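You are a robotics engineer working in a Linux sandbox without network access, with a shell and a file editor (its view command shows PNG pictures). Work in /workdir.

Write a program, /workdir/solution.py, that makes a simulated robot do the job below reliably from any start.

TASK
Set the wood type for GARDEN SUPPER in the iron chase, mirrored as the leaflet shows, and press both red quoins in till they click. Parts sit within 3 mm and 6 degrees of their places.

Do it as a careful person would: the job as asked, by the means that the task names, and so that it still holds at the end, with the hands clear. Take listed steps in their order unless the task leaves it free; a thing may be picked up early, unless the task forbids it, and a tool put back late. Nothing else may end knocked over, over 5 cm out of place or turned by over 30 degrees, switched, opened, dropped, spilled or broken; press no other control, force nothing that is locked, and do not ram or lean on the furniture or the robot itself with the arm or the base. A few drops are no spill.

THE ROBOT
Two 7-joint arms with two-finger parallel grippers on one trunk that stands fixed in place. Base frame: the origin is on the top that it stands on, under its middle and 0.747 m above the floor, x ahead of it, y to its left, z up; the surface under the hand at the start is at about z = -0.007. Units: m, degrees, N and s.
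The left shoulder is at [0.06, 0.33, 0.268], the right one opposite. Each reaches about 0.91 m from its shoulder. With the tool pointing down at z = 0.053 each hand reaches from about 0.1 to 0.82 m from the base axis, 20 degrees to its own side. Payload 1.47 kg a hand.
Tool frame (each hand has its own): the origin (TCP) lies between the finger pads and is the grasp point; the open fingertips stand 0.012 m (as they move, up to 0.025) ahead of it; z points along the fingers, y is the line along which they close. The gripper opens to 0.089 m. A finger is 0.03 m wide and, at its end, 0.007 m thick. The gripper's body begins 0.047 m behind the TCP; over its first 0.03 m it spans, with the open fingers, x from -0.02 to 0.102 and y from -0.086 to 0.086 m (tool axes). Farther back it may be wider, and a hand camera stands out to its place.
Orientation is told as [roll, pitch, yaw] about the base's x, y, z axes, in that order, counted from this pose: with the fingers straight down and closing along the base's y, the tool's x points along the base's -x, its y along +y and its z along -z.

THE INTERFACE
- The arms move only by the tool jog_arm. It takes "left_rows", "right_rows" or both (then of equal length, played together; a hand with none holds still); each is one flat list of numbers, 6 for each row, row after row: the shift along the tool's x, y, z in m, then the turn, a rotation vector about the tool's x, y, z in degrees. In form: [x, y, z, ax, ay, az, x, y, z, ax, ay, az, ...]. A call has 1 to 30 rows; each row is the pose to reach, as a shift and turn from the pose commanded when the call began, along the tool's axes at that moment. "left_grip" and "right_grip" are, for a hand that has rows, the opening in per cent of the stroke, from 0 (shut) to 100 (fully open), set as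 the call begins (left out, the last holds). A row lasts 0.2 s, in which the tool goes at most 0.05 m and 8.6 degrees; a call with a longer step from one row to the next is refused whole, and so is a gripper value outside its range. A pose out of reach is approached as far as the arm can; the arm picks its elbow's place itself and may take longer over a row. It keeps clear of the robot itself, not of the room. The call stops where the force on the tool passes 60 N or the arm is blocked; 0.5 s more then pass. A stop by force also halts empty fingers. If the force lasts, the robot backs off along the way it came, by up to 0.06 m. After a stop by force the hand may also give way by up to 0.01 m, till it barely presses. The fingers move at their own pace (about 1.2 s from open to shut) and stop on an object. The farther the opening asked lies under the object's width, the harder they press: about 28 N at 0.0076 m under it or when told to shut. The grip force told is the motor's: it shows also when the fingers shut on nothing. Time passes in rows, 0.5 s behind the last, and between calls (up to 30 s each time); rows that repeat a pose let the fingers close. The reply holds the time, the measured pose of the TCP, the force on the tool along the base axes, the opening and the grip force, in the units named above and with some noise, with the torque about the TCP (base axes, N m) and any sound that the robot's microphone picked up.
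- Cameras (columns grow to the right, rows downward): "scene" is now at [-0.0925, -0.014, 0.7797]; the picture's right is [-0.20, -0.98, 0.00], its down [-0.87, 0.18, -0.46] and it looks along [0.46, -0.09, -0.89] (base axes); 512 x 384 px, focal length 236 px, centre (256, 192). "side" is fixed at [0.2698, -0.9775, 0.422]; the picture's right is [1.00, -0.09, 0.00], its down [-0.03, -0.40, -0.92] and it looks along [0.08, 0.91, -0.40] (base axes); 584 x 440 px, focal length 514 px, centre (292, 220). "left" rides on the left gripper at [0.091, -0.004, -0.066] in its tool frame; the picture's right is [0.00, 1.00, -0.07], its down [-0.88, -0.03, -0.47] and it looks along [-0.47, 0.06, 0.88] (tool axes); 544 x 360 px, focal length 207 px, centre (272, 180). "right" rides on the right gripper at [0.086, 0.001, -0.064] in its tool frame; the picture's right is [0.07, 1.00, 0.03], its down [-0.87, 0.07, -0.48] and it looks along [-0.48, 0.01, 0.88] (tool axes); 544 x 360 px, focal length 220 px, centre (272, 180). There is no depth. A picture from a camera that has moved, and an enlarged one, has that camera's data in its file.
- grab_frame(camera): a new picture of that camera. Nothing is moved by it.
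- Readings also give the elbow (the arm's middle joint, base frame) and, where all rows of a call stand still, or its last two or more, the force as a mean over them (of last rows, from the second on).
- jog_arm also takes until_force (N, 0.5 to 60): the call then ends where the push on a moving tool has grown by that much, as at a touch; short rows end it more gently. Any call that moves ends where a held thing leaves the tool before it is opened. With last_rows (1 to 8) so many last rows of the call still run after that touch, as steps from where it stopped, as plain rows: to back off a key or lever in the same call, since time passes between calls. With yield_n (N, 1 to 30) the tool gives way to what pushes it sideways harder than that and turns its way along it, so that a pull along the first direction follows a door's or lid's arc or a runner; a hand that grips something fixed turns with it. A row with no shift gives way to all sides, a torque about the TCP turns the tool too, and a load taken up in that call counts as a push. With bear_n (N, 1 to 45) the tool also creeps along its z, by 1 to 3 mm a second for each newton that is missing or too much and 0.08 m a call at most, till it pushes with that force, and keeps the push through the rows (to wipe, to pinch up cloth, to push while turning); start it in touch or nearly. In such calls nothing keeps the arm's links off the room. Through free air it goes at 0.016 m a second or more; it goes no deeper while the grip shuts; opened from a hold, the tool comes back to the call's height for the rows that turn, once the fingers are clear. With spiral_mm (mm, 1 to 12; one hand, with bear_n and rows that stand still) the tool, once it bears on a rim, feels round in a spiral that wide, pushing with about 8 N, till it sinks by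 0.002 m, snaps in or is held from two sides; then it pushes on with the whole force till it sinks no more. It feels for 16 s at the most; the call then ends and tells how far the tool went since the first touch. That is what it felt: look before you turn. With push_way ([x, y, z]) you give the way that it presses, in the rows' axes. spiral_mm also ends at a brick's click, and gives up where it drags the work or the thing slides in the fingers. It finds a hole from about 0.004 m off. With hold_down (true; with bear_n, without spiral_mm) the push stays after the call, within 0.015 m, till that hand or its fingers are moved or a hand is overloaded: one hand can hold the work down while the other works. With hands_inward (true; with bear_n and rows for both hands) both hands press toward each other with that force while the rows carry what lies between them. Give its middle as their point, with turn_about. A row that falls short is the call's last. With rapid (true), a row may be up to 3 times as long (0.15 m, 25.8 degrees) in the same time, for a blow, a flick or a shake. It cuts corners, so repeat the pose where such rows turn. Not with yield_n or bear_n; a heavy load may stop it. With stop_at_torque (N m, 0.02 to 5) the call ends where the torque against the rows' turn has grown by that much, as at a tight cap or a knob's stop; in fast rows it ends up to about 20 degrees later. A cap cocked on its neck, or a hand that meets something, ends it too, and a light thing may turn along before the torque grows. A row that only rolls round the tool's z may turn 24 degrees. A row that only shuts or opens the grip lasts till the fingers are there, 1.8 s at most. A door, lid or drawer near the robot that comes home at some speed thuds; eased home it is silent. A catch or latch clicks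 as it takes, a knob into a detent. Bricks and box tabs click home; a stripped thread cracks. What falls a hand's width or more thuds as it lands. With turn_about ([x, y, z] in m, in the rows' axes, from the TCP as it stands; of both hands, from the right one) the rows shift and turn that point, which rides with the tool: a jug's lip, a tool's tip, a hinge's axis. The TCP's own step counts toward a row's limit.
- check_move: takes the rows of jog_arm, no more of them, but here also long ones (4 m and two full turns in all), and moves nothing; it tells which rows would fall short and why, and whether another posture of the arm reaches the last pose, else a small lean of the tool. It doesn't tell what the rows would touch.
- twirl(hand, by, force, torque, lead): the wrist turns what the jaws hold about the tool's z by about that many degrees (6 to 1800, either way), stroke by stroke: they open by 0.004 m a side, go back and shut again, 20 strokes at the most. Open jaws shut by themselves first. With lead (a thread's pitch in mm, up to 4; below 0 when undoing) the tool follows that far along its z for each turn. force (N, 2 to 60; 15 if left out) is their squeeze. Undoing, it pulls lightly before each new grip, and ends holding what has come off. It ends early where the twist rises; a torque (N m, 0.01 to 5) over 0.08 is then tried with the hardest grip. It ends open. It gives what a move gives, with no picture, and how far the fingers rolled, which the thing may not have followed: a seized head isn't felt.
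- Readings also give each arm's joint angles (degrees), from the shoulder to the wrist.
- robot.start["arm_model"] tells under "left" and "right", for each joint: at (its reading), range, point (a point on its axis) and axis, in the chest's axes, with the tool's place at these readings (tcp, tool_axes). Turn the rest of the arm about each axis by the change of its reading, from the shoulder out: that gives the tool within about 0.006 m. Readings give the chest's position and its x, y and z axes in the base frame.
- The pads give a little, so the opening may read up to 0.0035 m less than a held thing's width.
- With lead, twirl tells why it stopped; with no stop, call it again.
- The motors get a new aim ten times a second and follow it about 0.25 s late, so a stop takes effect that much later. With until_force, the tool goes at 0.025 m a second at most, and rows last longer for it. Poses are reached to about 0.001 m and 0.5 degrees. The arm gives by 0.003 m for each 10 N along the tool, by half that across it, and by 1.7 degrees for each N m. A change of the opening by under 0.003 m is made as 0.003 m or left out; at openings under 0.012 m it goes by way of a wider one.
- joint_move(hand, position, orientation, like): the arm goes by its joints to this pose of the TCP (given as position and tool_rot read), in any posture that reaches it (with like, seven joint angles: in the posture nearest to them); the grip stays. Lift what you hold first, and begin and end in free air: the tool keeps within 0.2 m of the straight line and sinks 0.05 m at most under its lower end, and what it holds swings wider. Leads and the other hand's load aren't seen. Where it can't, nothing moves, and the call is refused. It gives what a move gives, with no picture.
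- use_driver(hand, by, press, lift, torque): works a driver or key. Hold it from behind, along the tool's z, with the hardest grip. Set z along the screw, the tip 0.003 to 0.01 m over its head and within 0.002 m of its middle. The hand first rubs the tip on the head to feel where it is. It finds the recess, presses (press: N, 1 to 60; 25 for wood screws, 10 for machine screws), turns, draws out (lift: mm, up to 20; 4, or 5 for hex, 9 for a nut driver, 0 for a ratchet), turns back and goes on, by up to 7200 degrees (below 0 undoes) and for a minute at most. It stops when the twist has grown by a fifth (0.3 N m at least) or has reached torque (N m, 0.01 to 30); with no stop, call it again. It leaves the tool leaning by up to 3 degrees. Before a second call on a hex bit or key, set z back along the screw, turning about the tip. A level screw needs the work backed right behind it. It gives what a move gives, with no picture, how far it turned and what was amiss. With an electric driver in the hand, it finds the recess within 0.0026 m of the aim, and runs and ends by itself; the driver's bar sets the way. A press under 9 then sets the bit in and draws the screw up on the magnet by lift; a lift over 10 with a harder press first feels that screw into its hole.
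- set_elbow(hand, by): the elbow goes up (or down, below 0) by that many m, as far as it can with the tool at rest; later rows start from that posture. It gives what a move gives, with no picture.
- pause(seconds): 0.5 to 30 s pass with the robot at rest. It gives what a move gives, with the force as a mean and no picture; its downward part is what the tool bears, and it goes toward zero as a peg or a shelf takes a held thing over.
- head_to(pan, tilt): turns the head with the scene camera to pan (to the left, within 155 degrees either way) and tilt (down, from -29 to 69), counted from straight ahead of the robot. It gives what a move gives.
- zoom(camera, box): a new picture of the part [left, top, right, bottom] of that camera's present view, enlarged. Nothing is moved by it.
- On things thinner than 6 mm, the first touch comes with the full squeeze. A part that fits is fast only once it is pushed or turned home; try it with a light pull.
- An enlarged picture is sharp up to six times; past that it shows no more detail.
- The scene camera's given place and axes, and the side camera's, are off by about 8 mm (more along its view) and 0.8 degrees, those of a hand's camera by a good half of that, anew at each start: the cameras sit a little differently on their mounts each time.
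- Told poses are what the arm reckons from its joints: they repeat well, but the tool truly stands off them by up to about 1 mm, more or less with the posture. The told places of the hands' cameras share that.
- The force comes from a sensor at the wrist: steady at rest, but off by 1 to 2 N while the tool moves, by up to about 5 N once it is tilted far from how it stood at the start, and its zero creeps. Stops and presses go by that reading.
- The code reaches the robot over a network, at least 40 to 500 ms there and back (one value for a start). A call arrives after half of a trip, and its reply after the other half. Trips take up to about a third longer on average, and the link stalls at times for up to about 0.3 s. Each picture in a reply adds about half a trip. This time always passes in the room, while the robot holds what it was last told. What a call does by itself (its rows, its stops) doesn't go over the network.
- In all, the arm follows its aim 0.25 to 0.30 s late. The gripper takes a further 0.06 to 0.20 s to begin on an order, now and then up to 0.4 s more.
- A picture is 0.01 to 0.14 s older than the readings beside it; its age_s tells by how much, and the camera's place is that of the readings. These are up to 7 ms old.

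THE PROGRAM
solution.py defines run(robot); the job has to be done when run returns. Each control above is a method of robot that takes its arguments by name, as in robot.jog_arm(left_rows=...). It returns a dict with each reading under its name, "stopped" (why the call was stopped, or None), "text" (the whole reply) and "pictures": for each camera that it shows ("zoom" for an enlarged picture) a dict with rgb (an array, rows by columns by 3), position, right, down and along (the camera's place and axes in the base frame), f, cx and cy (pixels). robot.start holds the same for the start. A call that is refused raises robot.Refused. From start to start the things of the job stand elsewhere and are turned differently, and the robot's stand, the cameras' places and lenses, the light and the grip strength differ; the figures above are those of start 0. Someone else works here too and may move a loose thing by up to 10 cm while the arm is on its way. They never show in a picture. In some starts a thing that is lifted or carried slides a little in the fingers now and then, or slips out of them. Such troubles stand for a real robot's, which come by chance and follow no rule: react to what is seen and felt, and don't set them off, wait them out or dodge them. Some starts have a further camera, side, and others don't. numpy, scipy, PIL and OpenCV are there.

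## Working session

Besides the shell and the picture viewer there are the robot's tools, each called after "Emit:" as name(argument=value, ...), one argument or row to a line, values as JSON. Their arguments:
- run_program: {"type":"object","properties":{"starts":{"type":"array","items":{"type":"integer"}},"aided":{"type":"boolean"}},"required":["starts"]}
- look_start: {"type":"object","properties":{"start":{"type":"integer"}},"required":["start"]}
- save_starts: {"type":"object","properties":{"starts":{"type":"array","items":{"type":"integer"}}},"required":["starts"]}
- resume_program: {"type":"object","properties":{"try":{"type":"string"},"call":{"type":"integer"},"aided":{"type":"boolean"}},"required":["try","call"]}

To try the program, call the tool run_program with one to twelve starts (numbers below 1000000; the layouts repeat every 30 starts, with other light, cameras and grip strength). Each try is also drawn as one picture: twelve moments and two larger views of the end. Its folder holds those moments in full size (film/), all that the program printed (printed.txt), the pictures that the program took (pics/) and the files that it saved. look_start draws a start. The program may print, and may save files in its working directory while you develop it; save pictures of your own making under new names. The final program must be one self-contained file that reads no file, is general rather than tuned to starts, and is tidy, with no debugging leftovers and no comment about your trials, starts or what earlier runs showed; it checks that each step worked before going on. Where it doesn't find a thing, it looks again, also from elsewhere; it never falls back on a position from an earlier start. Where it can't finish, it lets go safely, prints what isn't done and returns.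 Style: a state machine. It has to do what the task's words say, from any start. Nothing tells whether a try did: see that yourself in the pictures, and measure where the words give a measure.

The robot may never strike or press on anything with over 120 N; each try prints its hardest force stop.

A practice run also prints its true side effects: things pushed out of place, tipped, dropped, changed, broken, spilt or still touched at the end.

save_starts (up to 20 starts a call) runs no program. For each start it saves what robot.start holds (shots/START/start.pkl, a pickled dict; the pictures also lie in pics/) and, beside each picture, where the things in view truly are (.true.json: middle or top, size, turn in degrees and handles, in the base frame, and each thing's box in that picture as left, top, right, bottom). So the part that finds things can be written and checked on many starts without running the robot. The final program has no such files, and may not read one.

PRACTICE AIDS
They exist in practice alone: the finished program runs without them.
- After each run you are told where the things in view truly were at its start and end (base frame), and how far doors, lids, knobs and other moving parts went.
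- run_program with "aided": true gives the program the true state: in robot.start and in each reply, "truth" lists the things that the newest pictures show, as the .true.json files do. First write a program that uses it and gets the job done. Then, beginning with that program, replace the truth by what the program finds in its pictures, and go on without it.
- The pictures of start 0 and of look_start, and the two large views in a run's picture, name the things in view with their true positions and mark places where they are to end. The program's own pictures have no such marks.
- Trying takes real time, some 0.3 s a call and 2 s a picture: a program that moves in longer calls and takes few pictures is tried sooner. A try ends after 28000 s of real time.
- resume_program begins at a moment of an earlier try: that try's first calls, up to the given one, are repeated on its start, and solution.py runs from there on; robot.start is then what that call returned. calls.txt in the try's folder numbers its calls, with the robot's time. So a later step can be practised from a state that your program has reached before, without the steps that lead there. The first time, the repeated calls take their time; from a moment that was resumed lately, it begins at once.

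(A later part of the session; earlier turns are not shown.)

```bash
cd /workdir && sed -n 1,360p src/h_job.py
```

```text
# ---------------------------------------------------------------- the job

MOST_ATTEMPTS = 70                      # looks and grasps, for one slot
TOUCH = {"step": 1 * MM, "until_force": 2.5}
LOWER = {"step": 3 * MM, "until_force": 4}
RELEASE = 3.6 * MM                      # by which the fingers open inside the chase
SIDE_GAP = 3.5 * MM                     # that a part keeps from its neighbours on its way down
CALIBRATION_VIEWS = ((90, 0.17, 0, 0), (90, 0.24, 25, 0.08), (180, 0.24, 0, 0.12), (180, 0.24, 0, -0.12),
                     (-90, 0.17, 0, 0), (-90, 0.24, 25, -0.08))  # turn, height, lean, shift sideways


class CannotFinish(Exception):
    """The job can't go on."""


class Slipped(Exception):
    """The held part has left the fingers."""


class Job:
    """A state machine: each state is a method that returns the next state, or None at the end."""

    def __init__(self, robot):
        self.link = Link(robot)
        self.arms = [Arm(self.link, name) for name in ("left", "right")]
        self.bench = Bench(self.arms)
        self.scene = self.overview = None
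        self.slot = self.part = self.grasp = None
        self.holding = self.disturbed = False
        self.failed_grasps, self.false_sightings = [], []
        self.searches = iter(())

    def run(self):
        state = self.prepare
        try:
            while state:
                try:
                    state = state()
                except Slipped:
                    state = self.recover
        except (CannotFinish, self.link.robot.Refused, np.linalg.LinAlgError) as reason:
            print(f"Stopped: {reason}")
            self.let_go()
        self.bench.park_all()
        self.report()

    # ------------------------------------------------------------ states: getting to know the bench

    def prepare(self):
        """Finds the chase and its size, and calibrates the cameras on it."""
        bench = self.bench
        bench.park_all()
        self.link.call("head_to", pan=0, tilt=62)
        self.scene = Camera(self.link, "scene")
        bench.chase = self.spot_chase()
        leaflet = find_leaflet(self.scene.whole(), bench.chase, bench.table)
        bench.set_backdrop(leaflet)
        sizes = [self.calibrate_hand(arm) for arm in self.arms]
        bench.chase_shape = ChaseShape(float(np.mean(sizes)))
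        bench.table = bench.chase[2, 3] - bench.chase_shape.floor
        bench.slots = lay_out(bench.scale)
        bench.park_all()
        self.calibrate_scene()
        if leaflet:
            view = self.scene.close_up(leaflet.grown(0.04).corners())
            bench.set_backdrop(find_leaflet(view, bench.chase, bench.table) or leaflet)
        self.survey()
        return self.choose

    def choose(self):
        """Picks the next slot and the likeliest sighting of a part for it; what lies loose in the chase comes first."""
        bench, strays = self.bench, self.bench.strays()
        if self.disturbed and not strays:
            return self.check_row
        slot = next((slot for slot in bench.slots if slot.filled is None), None)
        if slot is None:
            return self.review
        if slot is not self.slot:
            self.slot, self.failed_grasps, self.searches = slot, [], self.ways_to_search()
        self.part = best_of(part for part in strays or bench.loose if part.kind == slot.kind) or best_of(strays)
        return self.inspect if self.part else self.search

    def search(self):
        """Looks for a missing part in the next way that is left."""
        way = next(self.searches, None)
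        if way is None:
            raise CannotFinish(f"no part found for {self.slot}")
        way()
        return self.choose

    def inspect(self):
        """Takes a close look at the part; one that has fallen into its slot stays there."""
        bench, slot = self.bench, self.slot
        self.count_attempt()
        part = self.part = self.look_closely(self.part)
        strays = bench.strays()
        if part not in strays:
            return self.choose if part is None or part.kind != slot.kind or strays or self.disturbed else self.plan
        if part.kind == slot.kind and part.faced and slot.takes(inv(bench.chase) @ part.pose):
            bench.loose.remove(part)
            slot.filled = placed(slot.pose, (*(inv(bench.chase) @ part.pose)[:2, 3], slot.pose[2, 3]))
            return self.check_part
        return self.plan

    def plan(self):
        """Decides how to take the part."""
        self.count_attempt()
        self.grasp = choose_grasp(self.bench, self.part, self.slot, self.failed_grasps)
        return self.pick if self.grasp else self.make_room

    def count_attempt(self):
        self.slot.attempts += 1
        if self.slot.attempts > MOST_ATTEMPTS:
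            raise CannotFinish(f"too many attempts at {self.slot}")

    def make_room(self):
        """Moves away the nearest neighbour of a part that can't be taken."""
        bench = self.bench
        others = [part for part in bench.loose if part is not self.part and part.credible]
        for other in sorted(others, key=lambda other: other.box.distance(self.part.pose[:3, 3]))[:5]:
            other = self.look_closely(other)
            if other is None:
                return self.choose
            self.grasp = moving_grasp(bench, other, self.failed_grasps)
            if self.grasp:
                self.part = other
                return self.pick
        raise CannotFinish(f"no way to take the part for {self.slot}")

    # ------------------------------------------------------------ states: handling

    def pick(self):
        """Brings the fingers down round the part, as far as they go, and shuts them."""
        grasp, arm = self.grasp, self.grasp.arm
        tool, above = grasp.tool, grasp.tool @ shift(z=-0.05)
        self.failed_grasps.append((arm, tool))
        if not (self.bench.travel(arm, above) and arm.reaches(tool)):
            return self.plan
        arm.set_opening(grasp.opening)
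        if arm.move(tool, step=5 * MM, until_force=4):
            arm.move(arm.aim @ shift(z=-0.5 * MM))
        grasp.grip = grasp.grip @ shift(z=(inv(tool) @ arm.pose)[2, 3])
        if grasp.depth > LEAST_DEPTH / 2 and self.shut_on_part():
            self.failed_grasps.pop()
            return self.lift
        arm.set_opening(grasp.opening)
        arm.move(above)
        arm.set_opening(STROKE)
        return self.inspect

    def shut_on_part(self):
        """Shuts the fingers and returns whether they hold the part; a strip on its narrow side is taken higher up."""
        grasp, arm, half = self.grasp, self.grasp.arm, self.grasp.shape.half
        if not arm.shut_on(grasp.width):
            return False
        if grasp.shape.kind == "strip" and arm.opening < half[1] + half[2] and arm.pose[2, 2] < -0.99:
            arm.set_opening(grasp.opening)
            arm.move(shift(z=-14 * MM) @ arm.aim, **TOUCH)
            arm.move(shift(z=2 * half[1] - LEAST_DEPTH) @ arm.pose)
            self.grasp = tipping_grasp(grasp)
            return arm.shut_on(self.grasp.width)
        return True

    def lift(self):
        arm, self.holding, self.link.slipped = self.grasp.arm, True, False
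        self.bench.loose.remove(self.part)
        arm.move(shift(z=0.02) @ arm.aim @ shift(z=-0.025), step=0.015)
        self.check_hold()
        return self.carry if self.grasp.rest is None else self.put_aside

    def carry(self):
        """Brings the part over its slot, and sees how it sits in the fingers and where the chase is."""
        grasp, arm = self.grasp, self.grasp.arm
        arrived = self.bench.travel(arm, self.tool_at(SIDE_GAP, -SIDE_GAP, 0.036), grasp.load)
        self.check_hold()
        if not arrived:
            self.failed_grasps.append((arm, grasp.tool))
            return self.put_aside
        if not self.measure_grip():
            return self.put_aside
        before = self.bench.chase
        if not self.track_chase(arm) or apart(before, self.bench.chase) > 0.01:
            self.disturbed = True
            return self.put_aside
        return {"strip": self.set_strip, "quoin": self.set_quoin}.get(self.slot.kind, self.set_block)

    def put_aside(self):
        """Puts the held part down on a free spot, to take it anew from there."""
        bench, grasp, arm, tried = self.bench, self.grasp, self.grasp.arm, []
        if grasp.rest is None:
            grasp.rest = np.eye(4)
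        for pose in resting_places(bench, grasp, self.overview):
            if sum(apart(pose, other) < 0.03 for other in tried) > 1:
                continue
            tried.append(pose)
            tool = pose @ grasp.grip
            arrived = bench.travel(arm, shift(z=0.035) @ tool, grasp.load) and arm.reaches(tool)
            self.check_hold()
            if arrived and not arm.move(shift(z=9 * MM) @ tool, **LOWER):
                arm.move(shift(z=-20 * MM) @ tool, **TOUCH)
                self.check_hold()
                self.part = Part(grasp.shape, arm.pose @ inv(grasp.grip), 1.0, grasp.part.faced)
                bench.loose.append(self.part)
                self.release(RELEASE if grasp.shape.kind == "strip" else 12 * MM)
                return self.inspect
        raise CannotFinish("no free spot to put a part down")

    def recover(self):
        """Looks for a part that has slipped out: under the hand, then farther and farther off, then in the chase."""
        bench, arm, shape = self.bench, self.grasp.arm, self.grasp.shape
        self.holding, self.disturbed = False, True
        under = (arm.pose @ inv(self.grasp.grip))[:2, 3]
        arm.move(shift(z=0.04) @ arm.aim, step=0.01)
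        arm.set_opening(STROKE)
        for point in (under, *bench.spots(under)[:6], bench.chase[:2, 3]):
            if self.look_for(shape, point):
                break
        return self.choose

    def set_block(self):
        """Lowers a block beside its place and slides it up to its neighbour; a row's last one slides over the wall."""
        slot, arm = self.slot, self.grasp.arm
        low = max(1.2 * MM, slot.rim + 1 * MM - self.fingertips()[:, 2].min())
        height = self.bench.chase_shape.height + 2.5 * MM if slot.ends_row else low
        gap = -SIDE_GAP if slot.row else -2 * MM
        neighbour = self.bench.slots[self.bench.slots.index(slot) - 1]
        beside = SIDE_GAP + (max(0, (neighbour.filled - neighbour.pose)[0, 3]) if slot.column else 0)
        if not self.lower(beside, gap, height):
            return self.back_out
        x = self.slide_left(gap, max(height, self.held_offset()[2] + 0.3 * MM))
        for ease in (0.9 * MM, 0.2 * MM, 1.6 * MM):
            arm.move(self.tool_at(x + ease * (1 if slot.ends_row else 0.5), gap, height))
            if not slot.ends_row or self.lower(x + ease, gap, low):
                return self.leave_part()
        return self.back_out

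    def set_strip(self):
        """Dips one end of a strip in and up to the wall, then lowers the other, a finger's room off the row."""
        slot, arm, wall = self.slot, self.grasp.arm, self.bench.chase_shape.height
        by_wall = slot.row == len(ROWS) - 2
        gap = -16.3 * MM * self.bench.scale if by_wall else -RIB_THICKNESS - 2 * SIDE_GAP
        low = wall + 0.8 * MM - self.fingertips()[:, 2].min() if by_wall else 1 * MM
        if not self.lower(2 * SIDE_GAP, gap, wall, pitch=-5):
            return self.back_out
        x = self.slide_left(gap, wall, pitch=-5, doubt=4 * MM)
        for ease in (1.1 * MM, 0.4 * MM, 1.8 * MM):
            arm.move(self.tool_at(x + ease, gap, wall, -5))
            stopped = arm.move(self.tool_at(x + ease, gap, max(low, 4 * MM)), self.tool_at(x + ease, gap, low), **TOUCH)
            self.check_hold()
            if not stopped or self.held_offset()[2] < wall - 3.5 * MM:
                return self.leave_part()
        return self.back_out

    def set_quoin(self):
        """Lowers a quoin between the last strip and the wall, and pushes it as hard as the grip allows."""
        arm = self.grasp.arm
        for y in np.array([0.6, -0.3, 1.5, -1.2, 2.4]) * MM:
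            arm.move(self.tool_at(0, y, self.slot.rim + 4 * MM), **LOWER)
            if self.lower(0, y, 4 * MM):
                break
            arm.move(shift(z=3 * MM) @ arm.aim)
        else:
            return self.back_out
        heard = len(self.link.sounds)
        arm.move(self.tool_at(0, y, -8 * MM), step=1 * MM, until_force=14)
        arm.move(shift(z=-0.5 * MM) @ arm.pose)
        state = self.leave_part()
        self.slot.clicked = self.clicked_since(heard)
        return state

    def back_out(self):
        """Lifts a part that would not go in."""
        arm, self.disturbed = self.grasp.arm, True
        arm.move(shift(z=0.035) @ arm.aim, step=0.01)
        self.check_hold()
        return self.put_aside

    def check_part(self):
        """Sees that the part stands where it was left."""
        slot, bench = self.slot, self.bench
        view = bench.at_work[0].camera.close_up(slot.shape.bounds.grown(0.015).moved(bench.chase @ slot.filled).corners())
        if not self.stands(slot, [view], slot.filled):
            self.take_back(slot)
            return self.inspect
        if slot.kind == "quoin":
            return self.choose if slot.clicked else self.press_quoin
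        if slot.kind == "strip" or (slot.ends_row and slot.row == len(ROWS) - 3):
            return self.close_up_row
        return self.choose

    def check_row(self):
        """Sees that the newest row still stands; a part that doesn't is set anew, with all that follow it."""
        filled = [slot for slot in self.bench.slots if slot.filled is not None and not slot.clicked]
        row = [slot for slot in filled if slot.row == filled[-1].row]
        views, self.disturbed = self.views_of(*row or [self.slot]), False
        upset = list(itertools.dropwhile(lambda slot: self.stands(slot, views, slot.filled), row))
        if upset and upset[0].kind == "strip":
            self.slot = upset[0]
            return self.close_up_row
        for slot in upset:
            self.take_back(slot)
        return self.choose

    def close_up_row(self):
        """Pushes the newest row, and all behind it, up to the far wall, and sees that it is there."""
        bench = self.bench
        row = loose = [slot for slot in bench.slots if slot.row == self.slot.row]
        for _ in range(3):
            arm = bench.at_work[0]
            for pair in zip(row[::2], row[1::2] or row):
                if any(slot in loose for slot in pair):
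                    self.push(arm, pair)
            arm.set_opening(STROKE)
            for slot in bench.slots[:bench.slots.index(row[0])]:
                slot.filled = slot.pose
            views = self.views_of(*row)
            loose = [slot for slot in row if not self.stands(slot, views, slot.pose)]
            if not loose:
                return self.choose
        for slot in row[row.index(loose[0]):]:
            self.take_back(slot)
        return self.choose

    def press_quoin(self):
        """Presses on the quoin with the shut fingers till it clicks."""
        slot, arm = self.slot, self.bench.at_work[0]
        for force in (25, 47, 52):
            heard, top = len(self.link.sounds), apply(slot.pose, (0, -2 * MM, slot.shape.half[2]))
            tool = self.point_at(arm, top + (0, 0, 12 * MM))
            arm.move(shift(z=-16 * MM) @ tool, **TOUCH)
            arm.move(shift(z=-22 * MM) @ arm.aim, step=1 * MM, until_force=force)
            arm.move(shift(z=0.03) @ tool, step=0.01)
            if self.clicked_since(heard):
                slot.clicked = True
                break
        arm.set_opening(STROKE)
        if slot.clicked:
            return self.choose
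        self.take_back(slot)
        return self.plan

    def review(self):
        """Looks over the finished forme."""
        for row in range(len(ROWS)):
            slots = [slot for slot in self.bench.slots if slot.row == row]
            views = self.views_of(*slots)
            for slot in slots:
                if not self.stands(slot, views, slot.pose):
                    slot.filled = None
        return None

    # ------------------------------------------------------------ looking

    def spot_chase(self):
        """The chase's rough pose, from the scene camera."""
        level = self.bench.table + 3 * MM
        for x, y in itertools.product((0.32, 0.2, 0.45), (0, -0.15, 0.15, -0.3, 0.3)):
            view = self.scene.close_up(Box(shift(x, y), (0.18, 0.22, 0)).corners())
```

```bash
cd /workdir && sed -n 360,700p src/h_job.py
```

```text
            view = self.scene.close_up(Box(shift(x, y), (0.18, 0.22, 0)).corners())
            pose = find_chase(view, self.bench.chase_shape, level, self.bench.contents())
            if pose is not None:
                return placed(levelled(pose), view.on_level(view.project(pose[:3, 3]), level))
        raise CannotFinish("the chase was not found")

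    def calibrate_hand(self, arm):
        """Sets the mount of a hand's camera and the chase's pose from views of the chase; returns its size."""
        bench = self.bench
        for _ in range(3):
            views = []
            for yaw, height, lean, aside in CALIBRATION_VIEWS:
                pose = turn(z=yaw_of(bench.chase) + 90 + yaw) @ DOWN @ turn(y=lean)
                camera = pose @ arm.camera.on_carrier
                eye = bench.chase[:3, 3] + camera[:3, 2] * (0.7, 0.7, 1) * height / camera[2, 2] + pose[:3, 1] * aside
                pose = placed(pose, eye - camera[:3, 3])
                if bench.clearance(pose, hand_spheres(arm.opening), bench.fixtures) > 0.03 and bench.travel(arm, pose):
                    views.append(arm.camera.close_up(Box(bench.chase, (0.115, 0.115, 0.01)).corners()))
            found = calibrate(views, bench.chase_shape, bench.chase[2, 3])
            if found and found[2] > 0.7:
                bench.chase, size, _, arm.camera.mount = found
                return size
            bench.park_all()
            bench.chase = self.spot_chase()
        raise CannotFinish(f"the {arm.name} camera does not show the chase clearly")

    def calibrate_scene(self):
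        bench = self.bench
        view = self.scene.close_up(Box(bench.chase, (0.13, 0.13, 0)).corners())
        seen = find_chase(view, bench.chase_shape, bench.chase[2, 3])
        if seen is not None:
            view.mount = inv(view.told) @ shift(*(bench.chase - seen)[:3, 3]) @ view.told
            fit_edges([view], bench.chase_shape, bench.chase, 3 * MM, (0, 0, 0, 0, 0, 0.2, 0, 8, 8, 12, 0.8, 0.8, 0.8))
            self.scene.mount = view.mount

    def track_chase(self, arm):
        """Updates the chase's pose from a hand's camera; returns whether it was seen."""
        bench = self.bench
        view = arm.camera.close_up(bench.chase_shape.bounds.grown(0.01).moved(bench.chase).corners())
        view.screens += [self.grasp.load.grown(2 * MM).moved(arm.pose)] if self.holding else []
        screens = [box.grown(1.5 * MM).moved(bench.chase) for box in bench.contents()]
        pose, share = max((fit_edges([view], bench.chase_shape, bench.chase @ shift(*offset), 2 * MM,
                                     (2, 2, 0.3, 0, 0, 1), screens) for offset in grid((0, -3, 3), (0, 3)) * MM),
                          key=lambda fit: round(fit[1], 1))
        if share < 0.5:
            pose = find_chase(view, bench.chase_shape, bench.chase[2, 3], bench.contents())
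        if pose is not None:
            bench.chase = levelled(pose)
        return pose is not None

    def note(self, parts):
        """Enters sightings of loose parts in place of older ones; returns those that can be real."""
        bench = self.bench
        solids = bench.forme() + bench.fixtures + [bench.chase_shape.plate.grown(3 * MM).moved(bench.chase)]
        parts = [part for part in parts if part.box.corners()[:, 2].min() > bench.table - 0.012
                 and bench.covers(part.pose[:3, 3]) and all(box.distance(part.pose[:3, 3]) > 0 for box in solids)]
        bench.loose = parts + [old for old in bench.loose if not any(old.coincides(new) for new in parts)]
        return parts

    def note_glimpses(self, parts):
        """Enters sightings from a single view, but not the chase's seats or what has twice proved false."""
        bench = self.bench
        seats = Box(bench.chase @ shift(y=SEAT[1] * bench.scale), (0.06, 0.025, 1))
        return self.note([part for part in parts if (part.shape.relief or seats.distance(part.pose[:3, 3]) > 0) and sum(
            part.kind == other.kind and apart(part.pose, other.pose) < 0.015 for other in self.false_sightings) < 2])

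    def survey(self):
        """Looks over the whole bench with the scene camera."""
        bench, parts = self.bench, []
        bench.park_all()
        self.overview = self.scene.close_up(Box(shift(0.33), (0.22, 0.5, 0)).corners())
        for x, y in itertools.product((0.07, 0.27, 0.48), (0.4, 0.16, -0.08, -0.32, -0.54)):
            parts += find_parts([self.scene.close_up(Box(shift(x, y), (0.135, 0.17, 0)).corners())], bench.table, bench.scale)
        self.false_sightings = []
        self.note_glimpses(distinct(parts))

    def ways_to_search(self):
        """First what the arms hide from the scene camera, then that camera again, then all the bench by hand."""
        hidden = [arm.shoulder[:2] + (x, y * arm.side) for x, y in ((0.14, 0), (0.1, 0.15), (0.04, -0.14)) for arm in self.arms]
        everywhere = self.bench.spots(self.bench.chase[:2, 3])
        for point in filter(self.bench.covers, hidden):
            yield partial(self.look_around, point)
        yield self.survey
        for point in everywhere:
            yield partial(self.look_around, point)
        for point in everywhere if self.slot.shape.relief else ():
            yield partial(self.look_for_tumbled, self.slot.shape, shift(*point), 0.095)

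    def look_around(self, point):
        """Looks down on the surroundings of a point with a hand's camera; returns the sightings that are new."""
        bench, known = self.bench, self.bench.loose
        spot = Box(shift(*point[:2], bench.table), (0.02, 0.02, 0))
        view = bench.look(bench.arms_for(spot.pose[:3, 3]), spot, (0, 0, 0.28), 0.15)
        found = find_parts([view], bench.table, bench.scale) if view else []
        return [part for part in self.note_glimpses([part for part in found if part.credible])
                if not any(old.kind == part.kind and old.credible and old.coincides(part) for old in known)]

    def view_pair(self, box, margin):
        """Two close-ups of a box, from either side of its x axis."""
        across, arms = levelled(box.pose)[:3, 1] * 0.06, self.bench.arms_for(box.pose[:3, 3])
        sides = sorted((across, -across), key=lambda way: norm(box.pose[:3, 3] + way - arms[0].pose[:3, 3]))
        views = [self.bench.look(arms, box, way + (0, 0, 0.17), margin) for way in sides]
        return [view for view in views if view]

    def look_closely(self, expected):
        """The part at a sighting, or where it has gone from there; None if there is none."""
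        return self.look_at(expected) or (self.look_for(expected.shape, expected.pose[:2, 3]) if expected.credible else None)

    def look_at(self, expected):
        """The part at a sighting, as close views show it; None if nothing is there."""
        bench = self.bench
        bench.loose = [part for part in bench.loose if part is not expected]
        if expected.shape.relief and expected.pose[2, 2] < 0.8:
            return self.look_for_tumbled(expected.shape, expected.pose @ resting_frames(expected.pose)[0], 0.02)
        views = self.view_pair(expected.box, 0.04)
        strips = [expected.pose] * (expected.kind == "strip")
        for ground in self.grounds_near(expected.pose) if len(views) == 2 else ():
            near = [part for part in self.note([part for part in find_parts(views, ground, bench.scale, strips) if part.score > 0.6])
                    if apart(part.pose, expected.pose) < (0.05 if part.kind == expected.kind else 0.012)]
            if near:
                return self.turn_up(min(near, key=lambda part: apart(part.pose, expected.pose)))
        self.false_sightings.append(expected)
        return None

    def look_for(self, shape, point):
        """A part of that shape near a point where none was known, as close views show it; or None."""
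        for part in sorted(self.look_around(point), key=lambda part: -part.score):
            found = part.kind == shape.kind and self.look_at(part)
            if found:
                return found
        return self.look_for_tumbled(shape, shift(*point), 0.095) if shape.relief else None

    def grounds_near(self, pose, radius=0.02):
        """The levels on which a part that near to a pose can lie."""
        bench = self.bench
        near = bench.chase_shape.bounds.moved(bench.chase).distance(pose[:3, 3]) < radius
        return [bench.table] + [bench.chase[2, 3] + height for height in (0, 10 * MM, 20 * MM)] * int(near)

    def side_views(self, pose, margin):
        """Slanting views of a place from four sides."""
        spot = Box(levelled(pose), (0.02, 0.02, 0))
        for quarter in range(4):
            way = apply(turn(z=yaw_of(pose) + 90 + 90 * quarter), (0.13, 0, 0.15))
            view = self.bench.look(self.bench.arms_for(pose[:3, 3]), spot, way, margin)
            if view:
                yield view

    def turn_up(self, part):
        """Settles on which face a quoin lies, and squares up a part that is all but level."""
        if part.kind == "quoin" and not part.faced:
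            faces = [part.pose @ turn(x=angle) for angle in (0, 90, 180, 270)]
            views = list(self.side_views(part.pose, 0.04))
            seen = best_of(fit_part(views, part.shape, face, 2.5 * MM, (3, 3, 3, 5, 5, 5))
                           for face in faces if any(stripe_seen(view, part.shape, face) for view in views))
            part.pose, part.faced = (seen.pose, True) if seen else (min(faces, key=lambda face: face[2, 2]), False)
        frame = resting_frames(part.pose)[0]
        lying = part.box.reframed(frame)
        if 2 * abs(lying.pose[2, :2]) @ lying.half[:2] < 4.2 * MM:
            part.pose = levelled(part.pose @ frame) @ inv(frame)
        return part

    def look_for_tumbled(self, shape, pose, radius):
        """A block that lies on any face that near to a pose, or None; a doubtful find is looked at from other sides."""
        bench = self.bench
        for _ in range(2):
            pose = placed(pose, (*pose[:2, 3], bench.table + 0.012))
            views = list(self.side_views(pose, radius + 0.02))
            grounds = sorted({*self.grounds_near(pose, radius), bench.table + 6 * MM, bench.table + 14 * MM})
            part = len(views) > 1 and find_tumbled(views, shape, pose[:2, 3], radius, grounds, bench.things()[1:])
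            if not part or part.score < 0.58:
                break
            if part.credible:
                return next(map(self.turn_up, self.note([part])), None)
            pose, radius = placed(turn(z=yaw_of(pose) + 45), part.pose[:3, 3]), 0.03
        return None

    def views_of(self, *slots):
        """Two close-ups of these slots; the chase's pose is brought up to date."""
        corners = np.vstack([slot.shape.bounds.moved(pose).corners()
                             for slot in slots for pose in (slot.pose, slot.filled) if pose is not None])
        views = self.view_pair(Box.between(corners.min(axis=0), corners.max(axis=0)).moved(self.bench.chase), 0.012)
        if views and not self.track_chase(self.bench.at_work[0]) and self.disturbed:
            self.bench.park_all()
            self.bench.chase = self.spot_chase()
        return views

    def stands(self, slot, views, where):
        """Whether these views, or else new ones, show a slot's part at that pose in the chase."""
        return self.sits(slot, views, where) or self.sits(slot, self.views_of(slot), where)

    def sits(self, slot, views, where):
        """Whether the views show a slot's part at that pose in the chase; if so, its place is noted."""
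        bench = self.bench
        loose = (3, 3, 2, 2 * (slot.kind != "strip"), 2, 4) if len(views) > 1 else (3, 3, 0, 0, 0, 4)
        screens = [box.grown(-0.5 * MM) for box in bench.chase_shape.walls + bench.contents(without=slot)]
        views = [view.told_from(bench.chase) for view in views]
        for guess in (where, shift(-1.5 * MM, 1.5 * MM) @ where) if views else ():
            seen = fit_part(views, slot.shape, guess, 2.5 * MM, loose, screens)
            roll, pitch, yaw = rotvec(inv(where) @ seen.pose)
            if (seen.score > (0.6 if slot.shape.relief else 0.4) and abs(seen.pose - where)[:3, 3].max() < 3 * MM
                    and abs(yaw) < 6 and np.hypot(roll, pitch) < 9):
                slot.filled = placed(where, (*seen.pose[:2, 3], where[2, 3]))
                return True
        return False

    def measure_grip(self):
        """Sees how the part sits in the fingers; returns whether it can be set from that grip."""
        grasp, arm, slot = self.grasp, self.grasp.arm, self.slot
        view = arm.camera.close_up(grasp.load.grown(0.012).moved(arm.pose).corners()).told_from(arm.pose)
        meant, fits = inv(grasp.grip), []
        for x, z, pitch in sorted(grid((0, -4, 4, -8, 8), (0, -3, 3), (0, -8, 8)), key=norm):
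            guess = shift(x * MM, 0, z * MM + 0.02) @ turn(y=pitch) @ shift(z=-0.02) @ meant
            fits.append(fit_part([view], grasp.shape, guess, 3 * MM, (4, 1, 3, 1, 6, 1)))
            if fits[-1].score > 0.78:
                break
        seen = max(fits, key=lambda fit: fit.score - 0.012 * norm((fit.pose - meant)[:3, 3]) / MM)
        if seen.score < 0.5:
            return False
        grasp.grip = inv(seen.pose)
        tips = self.fingertips()
        overhang = slot.column > 0 and slot.shape.relief and tips[:, 0].min() < 0.5 * MM - slot.shape.half[0]
        too_deep = tips[:, 2].min() < slot.rim - {"strip": 6.5 * MM, "quoin": 2 * MM}.get(slot.kind, 2.5 * MM)
        return not overhang and not too_deep and grasp.grip[2, 2] < -np.cos(np.radians(10))

    # ------------------------------------------------------------ moving in the chase

    def tool_at(self, x, y, z, pitch=0.0):
        """The tool's pose that holds the part that far off its slot."""
        return self.bench.chase @ shift(x, y, z) @ self.slot.pose @ turn(y=pitch) @ self.grasp.grip

    def held_offset(self):
        """How far the held part is off its slot."""
        return (inv(self.bench.chase) @ self.grasp.arm.pose @ inv(self.grasp.grip) - self.slot.pose)[:3, 3]

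    def fingertips(self):
        """The corners of the fingertips, from the middle of the held part's foot."""
        return self.grasp.fingertips + (0, 0, self.grasp.shape.half[2])

    def check_hold(self):
        arm = self.grasp.arm
        if self.link.slipped or not arm.squeezes or arm.opening < self.grasp.width - 4 * MM:
            raise Slipped

    def lower(self, x, y, z, pitch=0.0):
        """Lowers the held part straight down to that offset from its slot; returns whether it got there."""
        arm = self.grasp.arm
        arm.move(self.tool_at(x, y, self.held_offset()[2], pitch), self.tool_at(x, y, z, pitch), **LOWER)
        self.check_hold()
        return self.held_offset()[2] < z + 2.5 * MM

    def slide_left(self, y, z, pitch=0.0, doubt=1.5 * MM):
        """Slides the held part left till it touches, once more and higher if that comes early; returns its offset."""
        arm = self.grasp.arm
        for lift in (0, 1.2 * MM):
            if lift:
                arm.move(self.tool_at(self.held_offset()[0] + 1 * MM, y, z + lift, pitch))
            arm.move(self.tool_at(-4 * MM - doubt, y, z + lift, pitch), **TOUCH)
            self.check_hold()
            if self.held_offset()[0] < doubt:
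                break
        return self.held_offset()[0]

    def release(self, by):
        """Opens the fingers by that much and draws the hand back."""
        arm, self.holding = self.grasp.arm, False
        arm.set_opening(arm.opening + by)
        arm.move(arm.aim @ shift(z=-0.02), shift(z=0.02) @ arm.aim @ shift(z=-0.03), step=0.008)
        arm.set_opening(STROKE)

    def leave_part(self):
        x, y, _ = self.held_offset()
        self.slot.filled = shift(max(x, -2 * MM), y) @ self.slot.pose
        self.release(RELEASE)
        return self.check_part

    def take_back(self, slot):
        """Counts a slot's part as loose again."""
        self.part = Part(slot.shape, self.bench.chase @ slot.filled, 1.0)
        self.bench.loose.append(self.part)
        slot.filled = None

    def point_at(self, arm, point):
        """Brings the nearly shut fingertips over a point of the chase, broad side to the rows; returns the pose there."""
        poses = [self.bench.chase @ shift(*point) @ turn(z=yaw) @ DOWN @ shift(z=-tip_length(0.002)) for yaw in (0, 180)]
        if arm.opening > 5 * MM:
            arm.set_opening(2 * MM)
        for pose in sorted(poses, key=lambda pose: angle_between(pose, arm.pose)):
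            if self.bench.travel(arm, placed(pose, (*pose[:2, 3], self.bench.chase[2, 3] + 0.06))):
                return pose
        raise CannotFinish("the hand does not get over the chase")

    def push(self, arm, slots):
        """Pushes the parts of these slots away from the seats with a fingertip, till they resist."""
        way, middle = self.bench.chase[:3, 1], slots[0].pose[1, 3]
        behind = slots[0].shape.half[1] + (SHUT_TIP if slots[0].kind == "strip" else RIB_THICKNESS)
        x = np.mean([slot.filled[0, 3] for slot in slots])
        start = min(slot.filled[1, 3] for slot in slots) - 6 * MM
        tool = self.point_at(arm, (x, start - behind, 7 * MM))
        arm.move(shift(z=7 * MM) @ tool, **LOWER) or arm.move(tool, step=1 * MM, until_force=1.5)
        home = shift(*way * (middle - start)) @ arm.aim
        arm.move(shift(*way * -3 * MM) @ home, step=2 * MM, until_force=5)
        arm.move(shift(*way * 3 * MM) @ home, **TOUCH)
        back = shift(*way * -4 * MM) @ arm.aim
        arm.move(back, shift(z=0.04) @ back, step=0.01)

    def clicked_since(self, count):
        """Whether the last telling sound since so many were heard was a catch taking."""
        telling = re.findall("snap|click|pop", " ".join(self.link.sounds[count:]))
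        return bool(telling) and telling[-1] != "pop"

    # ------------------------------------------------------------ ending

    def let_go(self):
        """Puts down what is held."""
        if self.holding:
            try:
                self.put_aside()
            except Slipped:
                pass
            except CannotFinish:
                self.grasp.arm.move(shift(z=-0.15) @ self.grasp.arm.aim, **LOWER)
                self.release(RELEASE)

    def report(self):
        slots = self.bench.slots
        undone = [f"{slot} is not in its place" for slot in slots if slot.filled is None]
        undone += [f"{slot} has not clicked" for slot in slots if slot.kind == "quoin" and not slot.clicked]
        if undone or not slots:
            print("Not done: " + ("; ".join(undone) or "no type is set"))
        else:
            print("Done: the type is set and both quoins have clicked.")


def run(robot):
    Job(robot).run()
```

```bash
cd /workdir && cat src/e_arm.py && cat dev/ed.py && cat lg.sh seg.sh mk.sh build.sh
```

```text
# ---------------------------------------------------------------- the robot

DOWN = np.diag([-1.0, 1.0, -1.0, 1.0])  # the tool pointing down and closing along y
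STROKE = 88.7 * MM
FINGER_HALF_WIDTH = 15 * MM
TIP_THICKNESS = 7.3 * MM
SHUT_TIP = 5.5 * MM                     # from the TCP to where a shut fingertip pushes
RIB_THICKNESS = 14 * MM                 # of a finger with the rib on its back
RIB_START = 7 * MM                      # from the fingertip
WRIST = np.array([(0, 0, -165, 42), (0, 0, -210, 42), (0, 0, -255, 45)]) * MM  # spheres, in the tool frame
SLIP = "left the tool"                  # in the reason for a stop
MOST_INWARD = 98                        # degrees that an arm may turn toward the mast
MOST_FOLD = 168                         # degrees of the elbow, for a move by the joints
ELBOW_ROOM = 0.26                       # that an arm may take up outside its shoulder, where a wall may be


def tip_length(opening):
    """How far the fingertips stand ahead of the TCP; they swing on links."""
    return np.sqrt((55 * MM) ** 2 - (opening / 2 - 9 * MM) ** 2) - 30 * MM


def hand_spheres(opening):
    """Points and spheres (x, y, z, radius) that outline the hand, in the tool frame."""
    gap, tip = opening / 2, tip_length(opening)
    pad = grid(np.linspace(-1, 1, 7) * FINGER_HALF_WIDTH, (0, TIP_THICKNESS), np.arange(0, -33, -8) * MM, [0])
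    rib = grid((-7.5 * MM, 0, 7.5 * MM), [RIB_THICKNESS], np.arange(0, -25, -6) * MM - RIB_START, [0])
    links = np.array([(-6, 8, -42, 11), (6, 8, -42, 11), (0, 26, -61, 12), (0, 38, -72, 12)]) * MM
    side = np.vstack([np.vstack([pad, rib, links]) + (0, gap, tip, 0), np.array([(0, 22, -72, 31), (0, 15, -112, 37)]) * MM])
    camera_and_motor = np.array([(95, 0, -78, 21), (60, 0, -110, 10), (-40, 0, -105, 26)]) * MM
    return np.vstack([side, side * (1, -1, 1, 1), camera_and_motor, WRIST])


def finger_screens(opening):
    """What the fingers hide from the hand's camera, in the tool frame."""
    gap, tip = opening / 2, tip_length(opening)
    pieces = [(FINGER_HALF_WIDTH, -0.6 * MM, RIB_THICKNESS, 0), (17 * MM, -2 * MM, 45 * MM, 34 * MM)]
    return [Box.between((-x - MM, sign * (gap + inner), -0.1), (x + MM, sign * (gap + outer), tip + MM - start))
            for x, inner, outer, start in pieces for sign in (-1, 1)]


class Link:
    """The robot's controls, its newest readings, what it has heard and whether it has felt a thing slip out."""

    def __init__(self, robot):
        self.robot = robot
        self.readings = dict(robot.start)
        self.sounds = []
        self.slipped = False

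    def call(self, control, **arguments):
        reply = getattr(self.robot, control)(**arguments)
        self.readings.update(reply)
        self.sounds += [line for line in reply["text"].splitlines() if line.startswith("heard")]
        self.slipped |= SLIP in (reply["stopped"] or "")
        return reply


class Camera:
    """One of the robot's cameras. `carrier` gives the pose of what it rides on, `screens` what rides along."""

    def __init__(self, link, name, carrier=lambda: np.eye(4), screens=lambda: []):
        self.link, self.name, self.carrier, self.screens = link, name, carrier, screens
        self.mount = np.eye(4)
        self.frame = self.whole()
        self.on_carrier = inv(carrier()) @ self.frame.told

    def _view(self, picture):
        return View(picture, self.mount, [box.moved(self.carrier()) for box in self.screens()])

    def whole(self):
        return self._view(self.link.call("grab_frame", camera=self.name)["pictures"][self.name])

    def preview(self, carrier):
        """The camera's geometry with its carrier at that pose."""
        self.frame.told, self.frame.mount = carrier @ self.on_carrier, self.mount
        self.frame.screens = [box.moved(carrier) for box in self.screens()]
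        return self.frame

    def close_up(self, points):
        """An enlarged picture of the part of the view that these points span."""
        pixels = self.preview(self.carrier()).project(points)
        low = np.clip(pixels.min(axis=0), 0, self.frame.size - 40)
        high = np.clip(pixels.max(axis=0), low + 40, self.frame.size)
        reply = self.link.call("zoom", camera=self.name, box=[int(edge) for edge in (*low, *high)])
        return self._view(reply["pictures"]["zoom"])


class Arm:
    """One arm: its readings, its kinematics and its plain moves. `aim` follows the commanded pose."""

    def __init__(self, link, name):
        self.link, self.name = link, name
        model = link.readings["arm_model"][name]
        chest = shift(*link.readings["chest position"])
        chest[:3, :3] = Rotation.from_matrix(np.transpose(link.readings["chest axes"])).as_matrix()
        self.rest_joints, self.limits = np.array(model["at"]), np.array(model["range"])
        self.points, self.axes = apply(chest, model["point"]), unit(np.array(model["axis"]) @ chest[:3, :3].T)
        self.rest_tool = chest @ shift(*model["tcp"])
        self.rest_tool[:3, :3] @= Rotation.from_matrix(np.transpose(model["tool_axes"])).as_matrix()
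        self.shoulder = self.points[0]
        self.side = np.sign(self.shoulder[1])
        self.camera = Camera(link, name, lambda: self.pose, lambda: finger_screens(self.opening))
        self.aim = self.pose

    def reading(self, what):
        return np.array(self.link.readings[f"{self.name}_{what}"], float)

    @property
    def pose(self):
        pose = shift(*self.reading("position"))
        pose[:3, :3] = Rotation.from_euler("xyz", self.reading("tool_rot"), degrees=True).as_matrix()
        return pose @ DOWN

    @property
    def joints(self):
        return self.reading("joint angles")

    @property
    def opening(self):
        return float(self.reading("gripper_width"))

    @property
    def force(self):
        return self.reading("ft_force")

    def chain(self, joints):
        """The tool's pose at these joint angles, with a point on each joint's axis and the axes."""
        rotation, offset, points, axes = np.eye(3), np.zeros(3), [], []
        for point, axis, angle in zip(self.points, self.axes, np.radians(joints - self.rest_joints)):
            points.append(rotation @ point + offset)
            axes.append(rotation @ axis)
            rotation = rotation @ cv2.Rodrigues(axis * angle)[0]
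            offset = points[-1] - rotation @ point
        moved = shift(*offset)
        moved[:3, :3] = rotation
        return moved @ self.rest_tool, np.array(points), np.array(axes)

    def solve(self, pose):
        """Joint angles for a pose, with the elbow up and in; None if it is out of reach."""
        out = apply(pose, (0, 0, -0.25)) - self.shoulder
        inward = self.axes[0, 2] * np.degrees(np.arctan2(out[1], out[0]))
        best, best_slack = None, 1.0
        for twist in (0, 25, -25, 50, -50) if inward < MOST_INWARD else ():
            joints = np.array([inward - twist, 0, twist, 115, 0, 65, 0])
            joints[6] = yaw_of(inv(self.chain(joints)[0]) @ pose) * np.sign(self.axes[6] @ self.rest_tool[:3, 2])
            joints = self.solve_near(joints, pose)
            if joints is not None and self.elbow_gap(joints) > 0 and self.slack(joints) > best_slack:
                best, best_slack = joints, self.slack(joints) + 3
            if best_slack > 12:
                break
        return best

    def solve_near(self, joints, pose):
        """Joint angles for a pose that are near these and have the same twist of the upper arm; or None."""
        for _ in range(20):
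            tool, points, axes = self.chain(joints)
            miss = np.r_[pose[:3, 3] - tool[:3, 3], 0.2 * cv2.Rodrigues(pose[:3, :3] @ tool[:3, :3].T)[0].ravel()]
            if norm(miss) < 0.3 * MM:
                return wrap(joints - self.limits.mean(axis=1)) + self.limits.mean(axis=1)
            slopes = np.hstack([np.cross(axes, tool[:3, 3] - points), 0.2 * axes]).T * [1, 1, 0, 1, 1, 1, 1]
            step = np.degrees(slopes.T @ np.linalg.solve(slopes @ slopes.T + 1e-4 * np.eye(6), miss))
            joints = joints + step * min(1, 30 / abs(step).max())
        return None

    def slack(self, joints):
        """Degrees left to the nearest end of a joint, or till the wrist is all but stretched."""
        return min((joints - self.limits[:, 0]).min(), (self.limits[:, 1] - joints).min(), joints[5] - 8)

    def elbow_gap(self, joints):
        """How much of the room outside the shoulder the upper arm and the elbow leave free."""
        out = (self.chain(joints)[1][2:4, 1] - self.shoulder[1]) * self.side
        return ELBOW_ROOM - max(out + (0.06, 0.11))

    def _rows(self, poses):
        legs = [inv(self.aim) @ pose for pose in poses]
        return {f"{self.name}_rows": [float(value) for leg in legs for value in (*leg[:3, 3], *rotvec(leg))]}

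    def move(self, *path, step=0.04, opening=None, **options):
        """Moves the tool through these poses on straight lines. Returns why it was stopped, or None."""
        poses = [self.aim]
        for start, end in zip((self.aim, *path), path):
            count = int(max(norm(end[:3, 3] - start[:3, 3]) / step, angle_between(start, end) / 8)) + 1
            poses += [between(start, end, k / count) for k in range(1, count + 1)]
        if opening is not None:
            options[f"{self.name}_grip"] = float(np.clip(100 * opening / STROKE, 0, 100))
        for first in range(1, len(poses), 30):
            rows = poses[first:first + 30]
            stopped = self.link.call("jog_arm", **self._rows(rows), **options)["stopped"]
            if stopped:
                self.aim = self._nearest_on(poses) if "row's line" in stopped else self.pose
                return stopped
            self.aim = rows[-1]
        return None

    def _nearest_on(self, poses):
        here = self.pose
        steps = [between(a, b, part) for a, b in zip(poses, poses[1:]) for part in np.linspace(0, 1, 11)]
        return min(steps, key=lambda pose: norm(pose[:3, 3] - here[:3, 3]) + 0.02 * np.linalg.norm((pose - here)[:3, :3]))

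    def set_opening(self, opening):
        """Opens or shuts the fingers and waits for them."""
        for _ in range(3):
            before = self.opening
            self.move(self.aim, opening=opening)
            if abs(self.opening - opening) < 2 * MM or abs(self.opening - before) < 0.3 * MM or self.squeezes:
                return

    def shut_on(self, width):
        """Shuts the fingers; returns whether they hold something of that width."""
        self.set_opening(width - 10 * MM)
        return self.squeezes and abs(self.opening - width) < 3.5 * MM

    @property
    def squeezes(self):
        return self.reading("grasp_force") > 8

    def reaches(self, *path):
        return "fall short" not in self.link.call("check_move", **self._rows(path))["text"]

    def swing(self, pose, joints):
        """Goes to a pose by the joints. Returns why it did not get there, or None."""
        angles = Rotation.from_matrix((pose @ DOWN)[:3, :3]).as_euler("xyz", degrees=True)
        try:
            stopped = self.link.call("joint_move", hand=self.name, position=pose[:3, 3].tolist(),
                                     orientation=angles.tolist(), like=joints.tolist())["stopped"]
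        except self.link.robot.Refused:
            return "refused"
        self.aim = self.pose if stopped else pose
        return stopped

def sub(f, a, b):
    s = open(f).read(); assert s.count(a) == 1, (f, a, s.count(a)); open(f, 'w').write(s.replace(a, b))
def between(f, a, b, new):
    s = open(f).read(); i = s.index(a); j = s.index(b, i) if b else len(s); open(f, 'w').write(s[:i] + new + s[j:])
A,B,C,D,E,F,G,H = ['/workdir/src/' + n + '.py' for n in 'a_base b_shapes c_view d_find e_arm f_room g_plan h_job'.split()]
T = '/workdir/dev/tail.py'
# condensed log: hides routine lines
grep -v '^\s*$' $1/printed.txt | grep -Ev '  chase True|  leave |  slide True|sits .* True|grip True|pick .* cost [012]\.[0-9] lean [0-9]+ .*lift|REFUSED|  swing |LOOK.*tilt[0-9] |LOOK.*tilt0|LOOK.*tilt1[0-9] |REVIEW|RECOVER|  push |PUT_ASIDE| cal |survey|SHORT|  around |PRESS_Q|heard: snap' | sed 's/; the commanded pose.*//; s/(row \([0-9]\), place \([0-9]\))/\1.\2/' | awk '{k=$2 $3; if ($2=="tumbled" && $NF=="None") k="tn"; else if ($2!="NOGO") k=NR; if (k==last) {n++; next} if (n) print "   ... +" n; n=0; last=k; print}' | cut -c1-${2:-125}
grep -v '^\s*$' $1/printed.txt | grep -v 'REFUSED\|swing' | awk -F'|' "\$1>=$2&&\$1<=$3" | cut -c1-${4:-140}
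sh build.sh; cat dev/sol.py dev/tail.py > solution.py; python3 -c "import solution"
cat src/[a-z]_*.py > dev/sol.py
```

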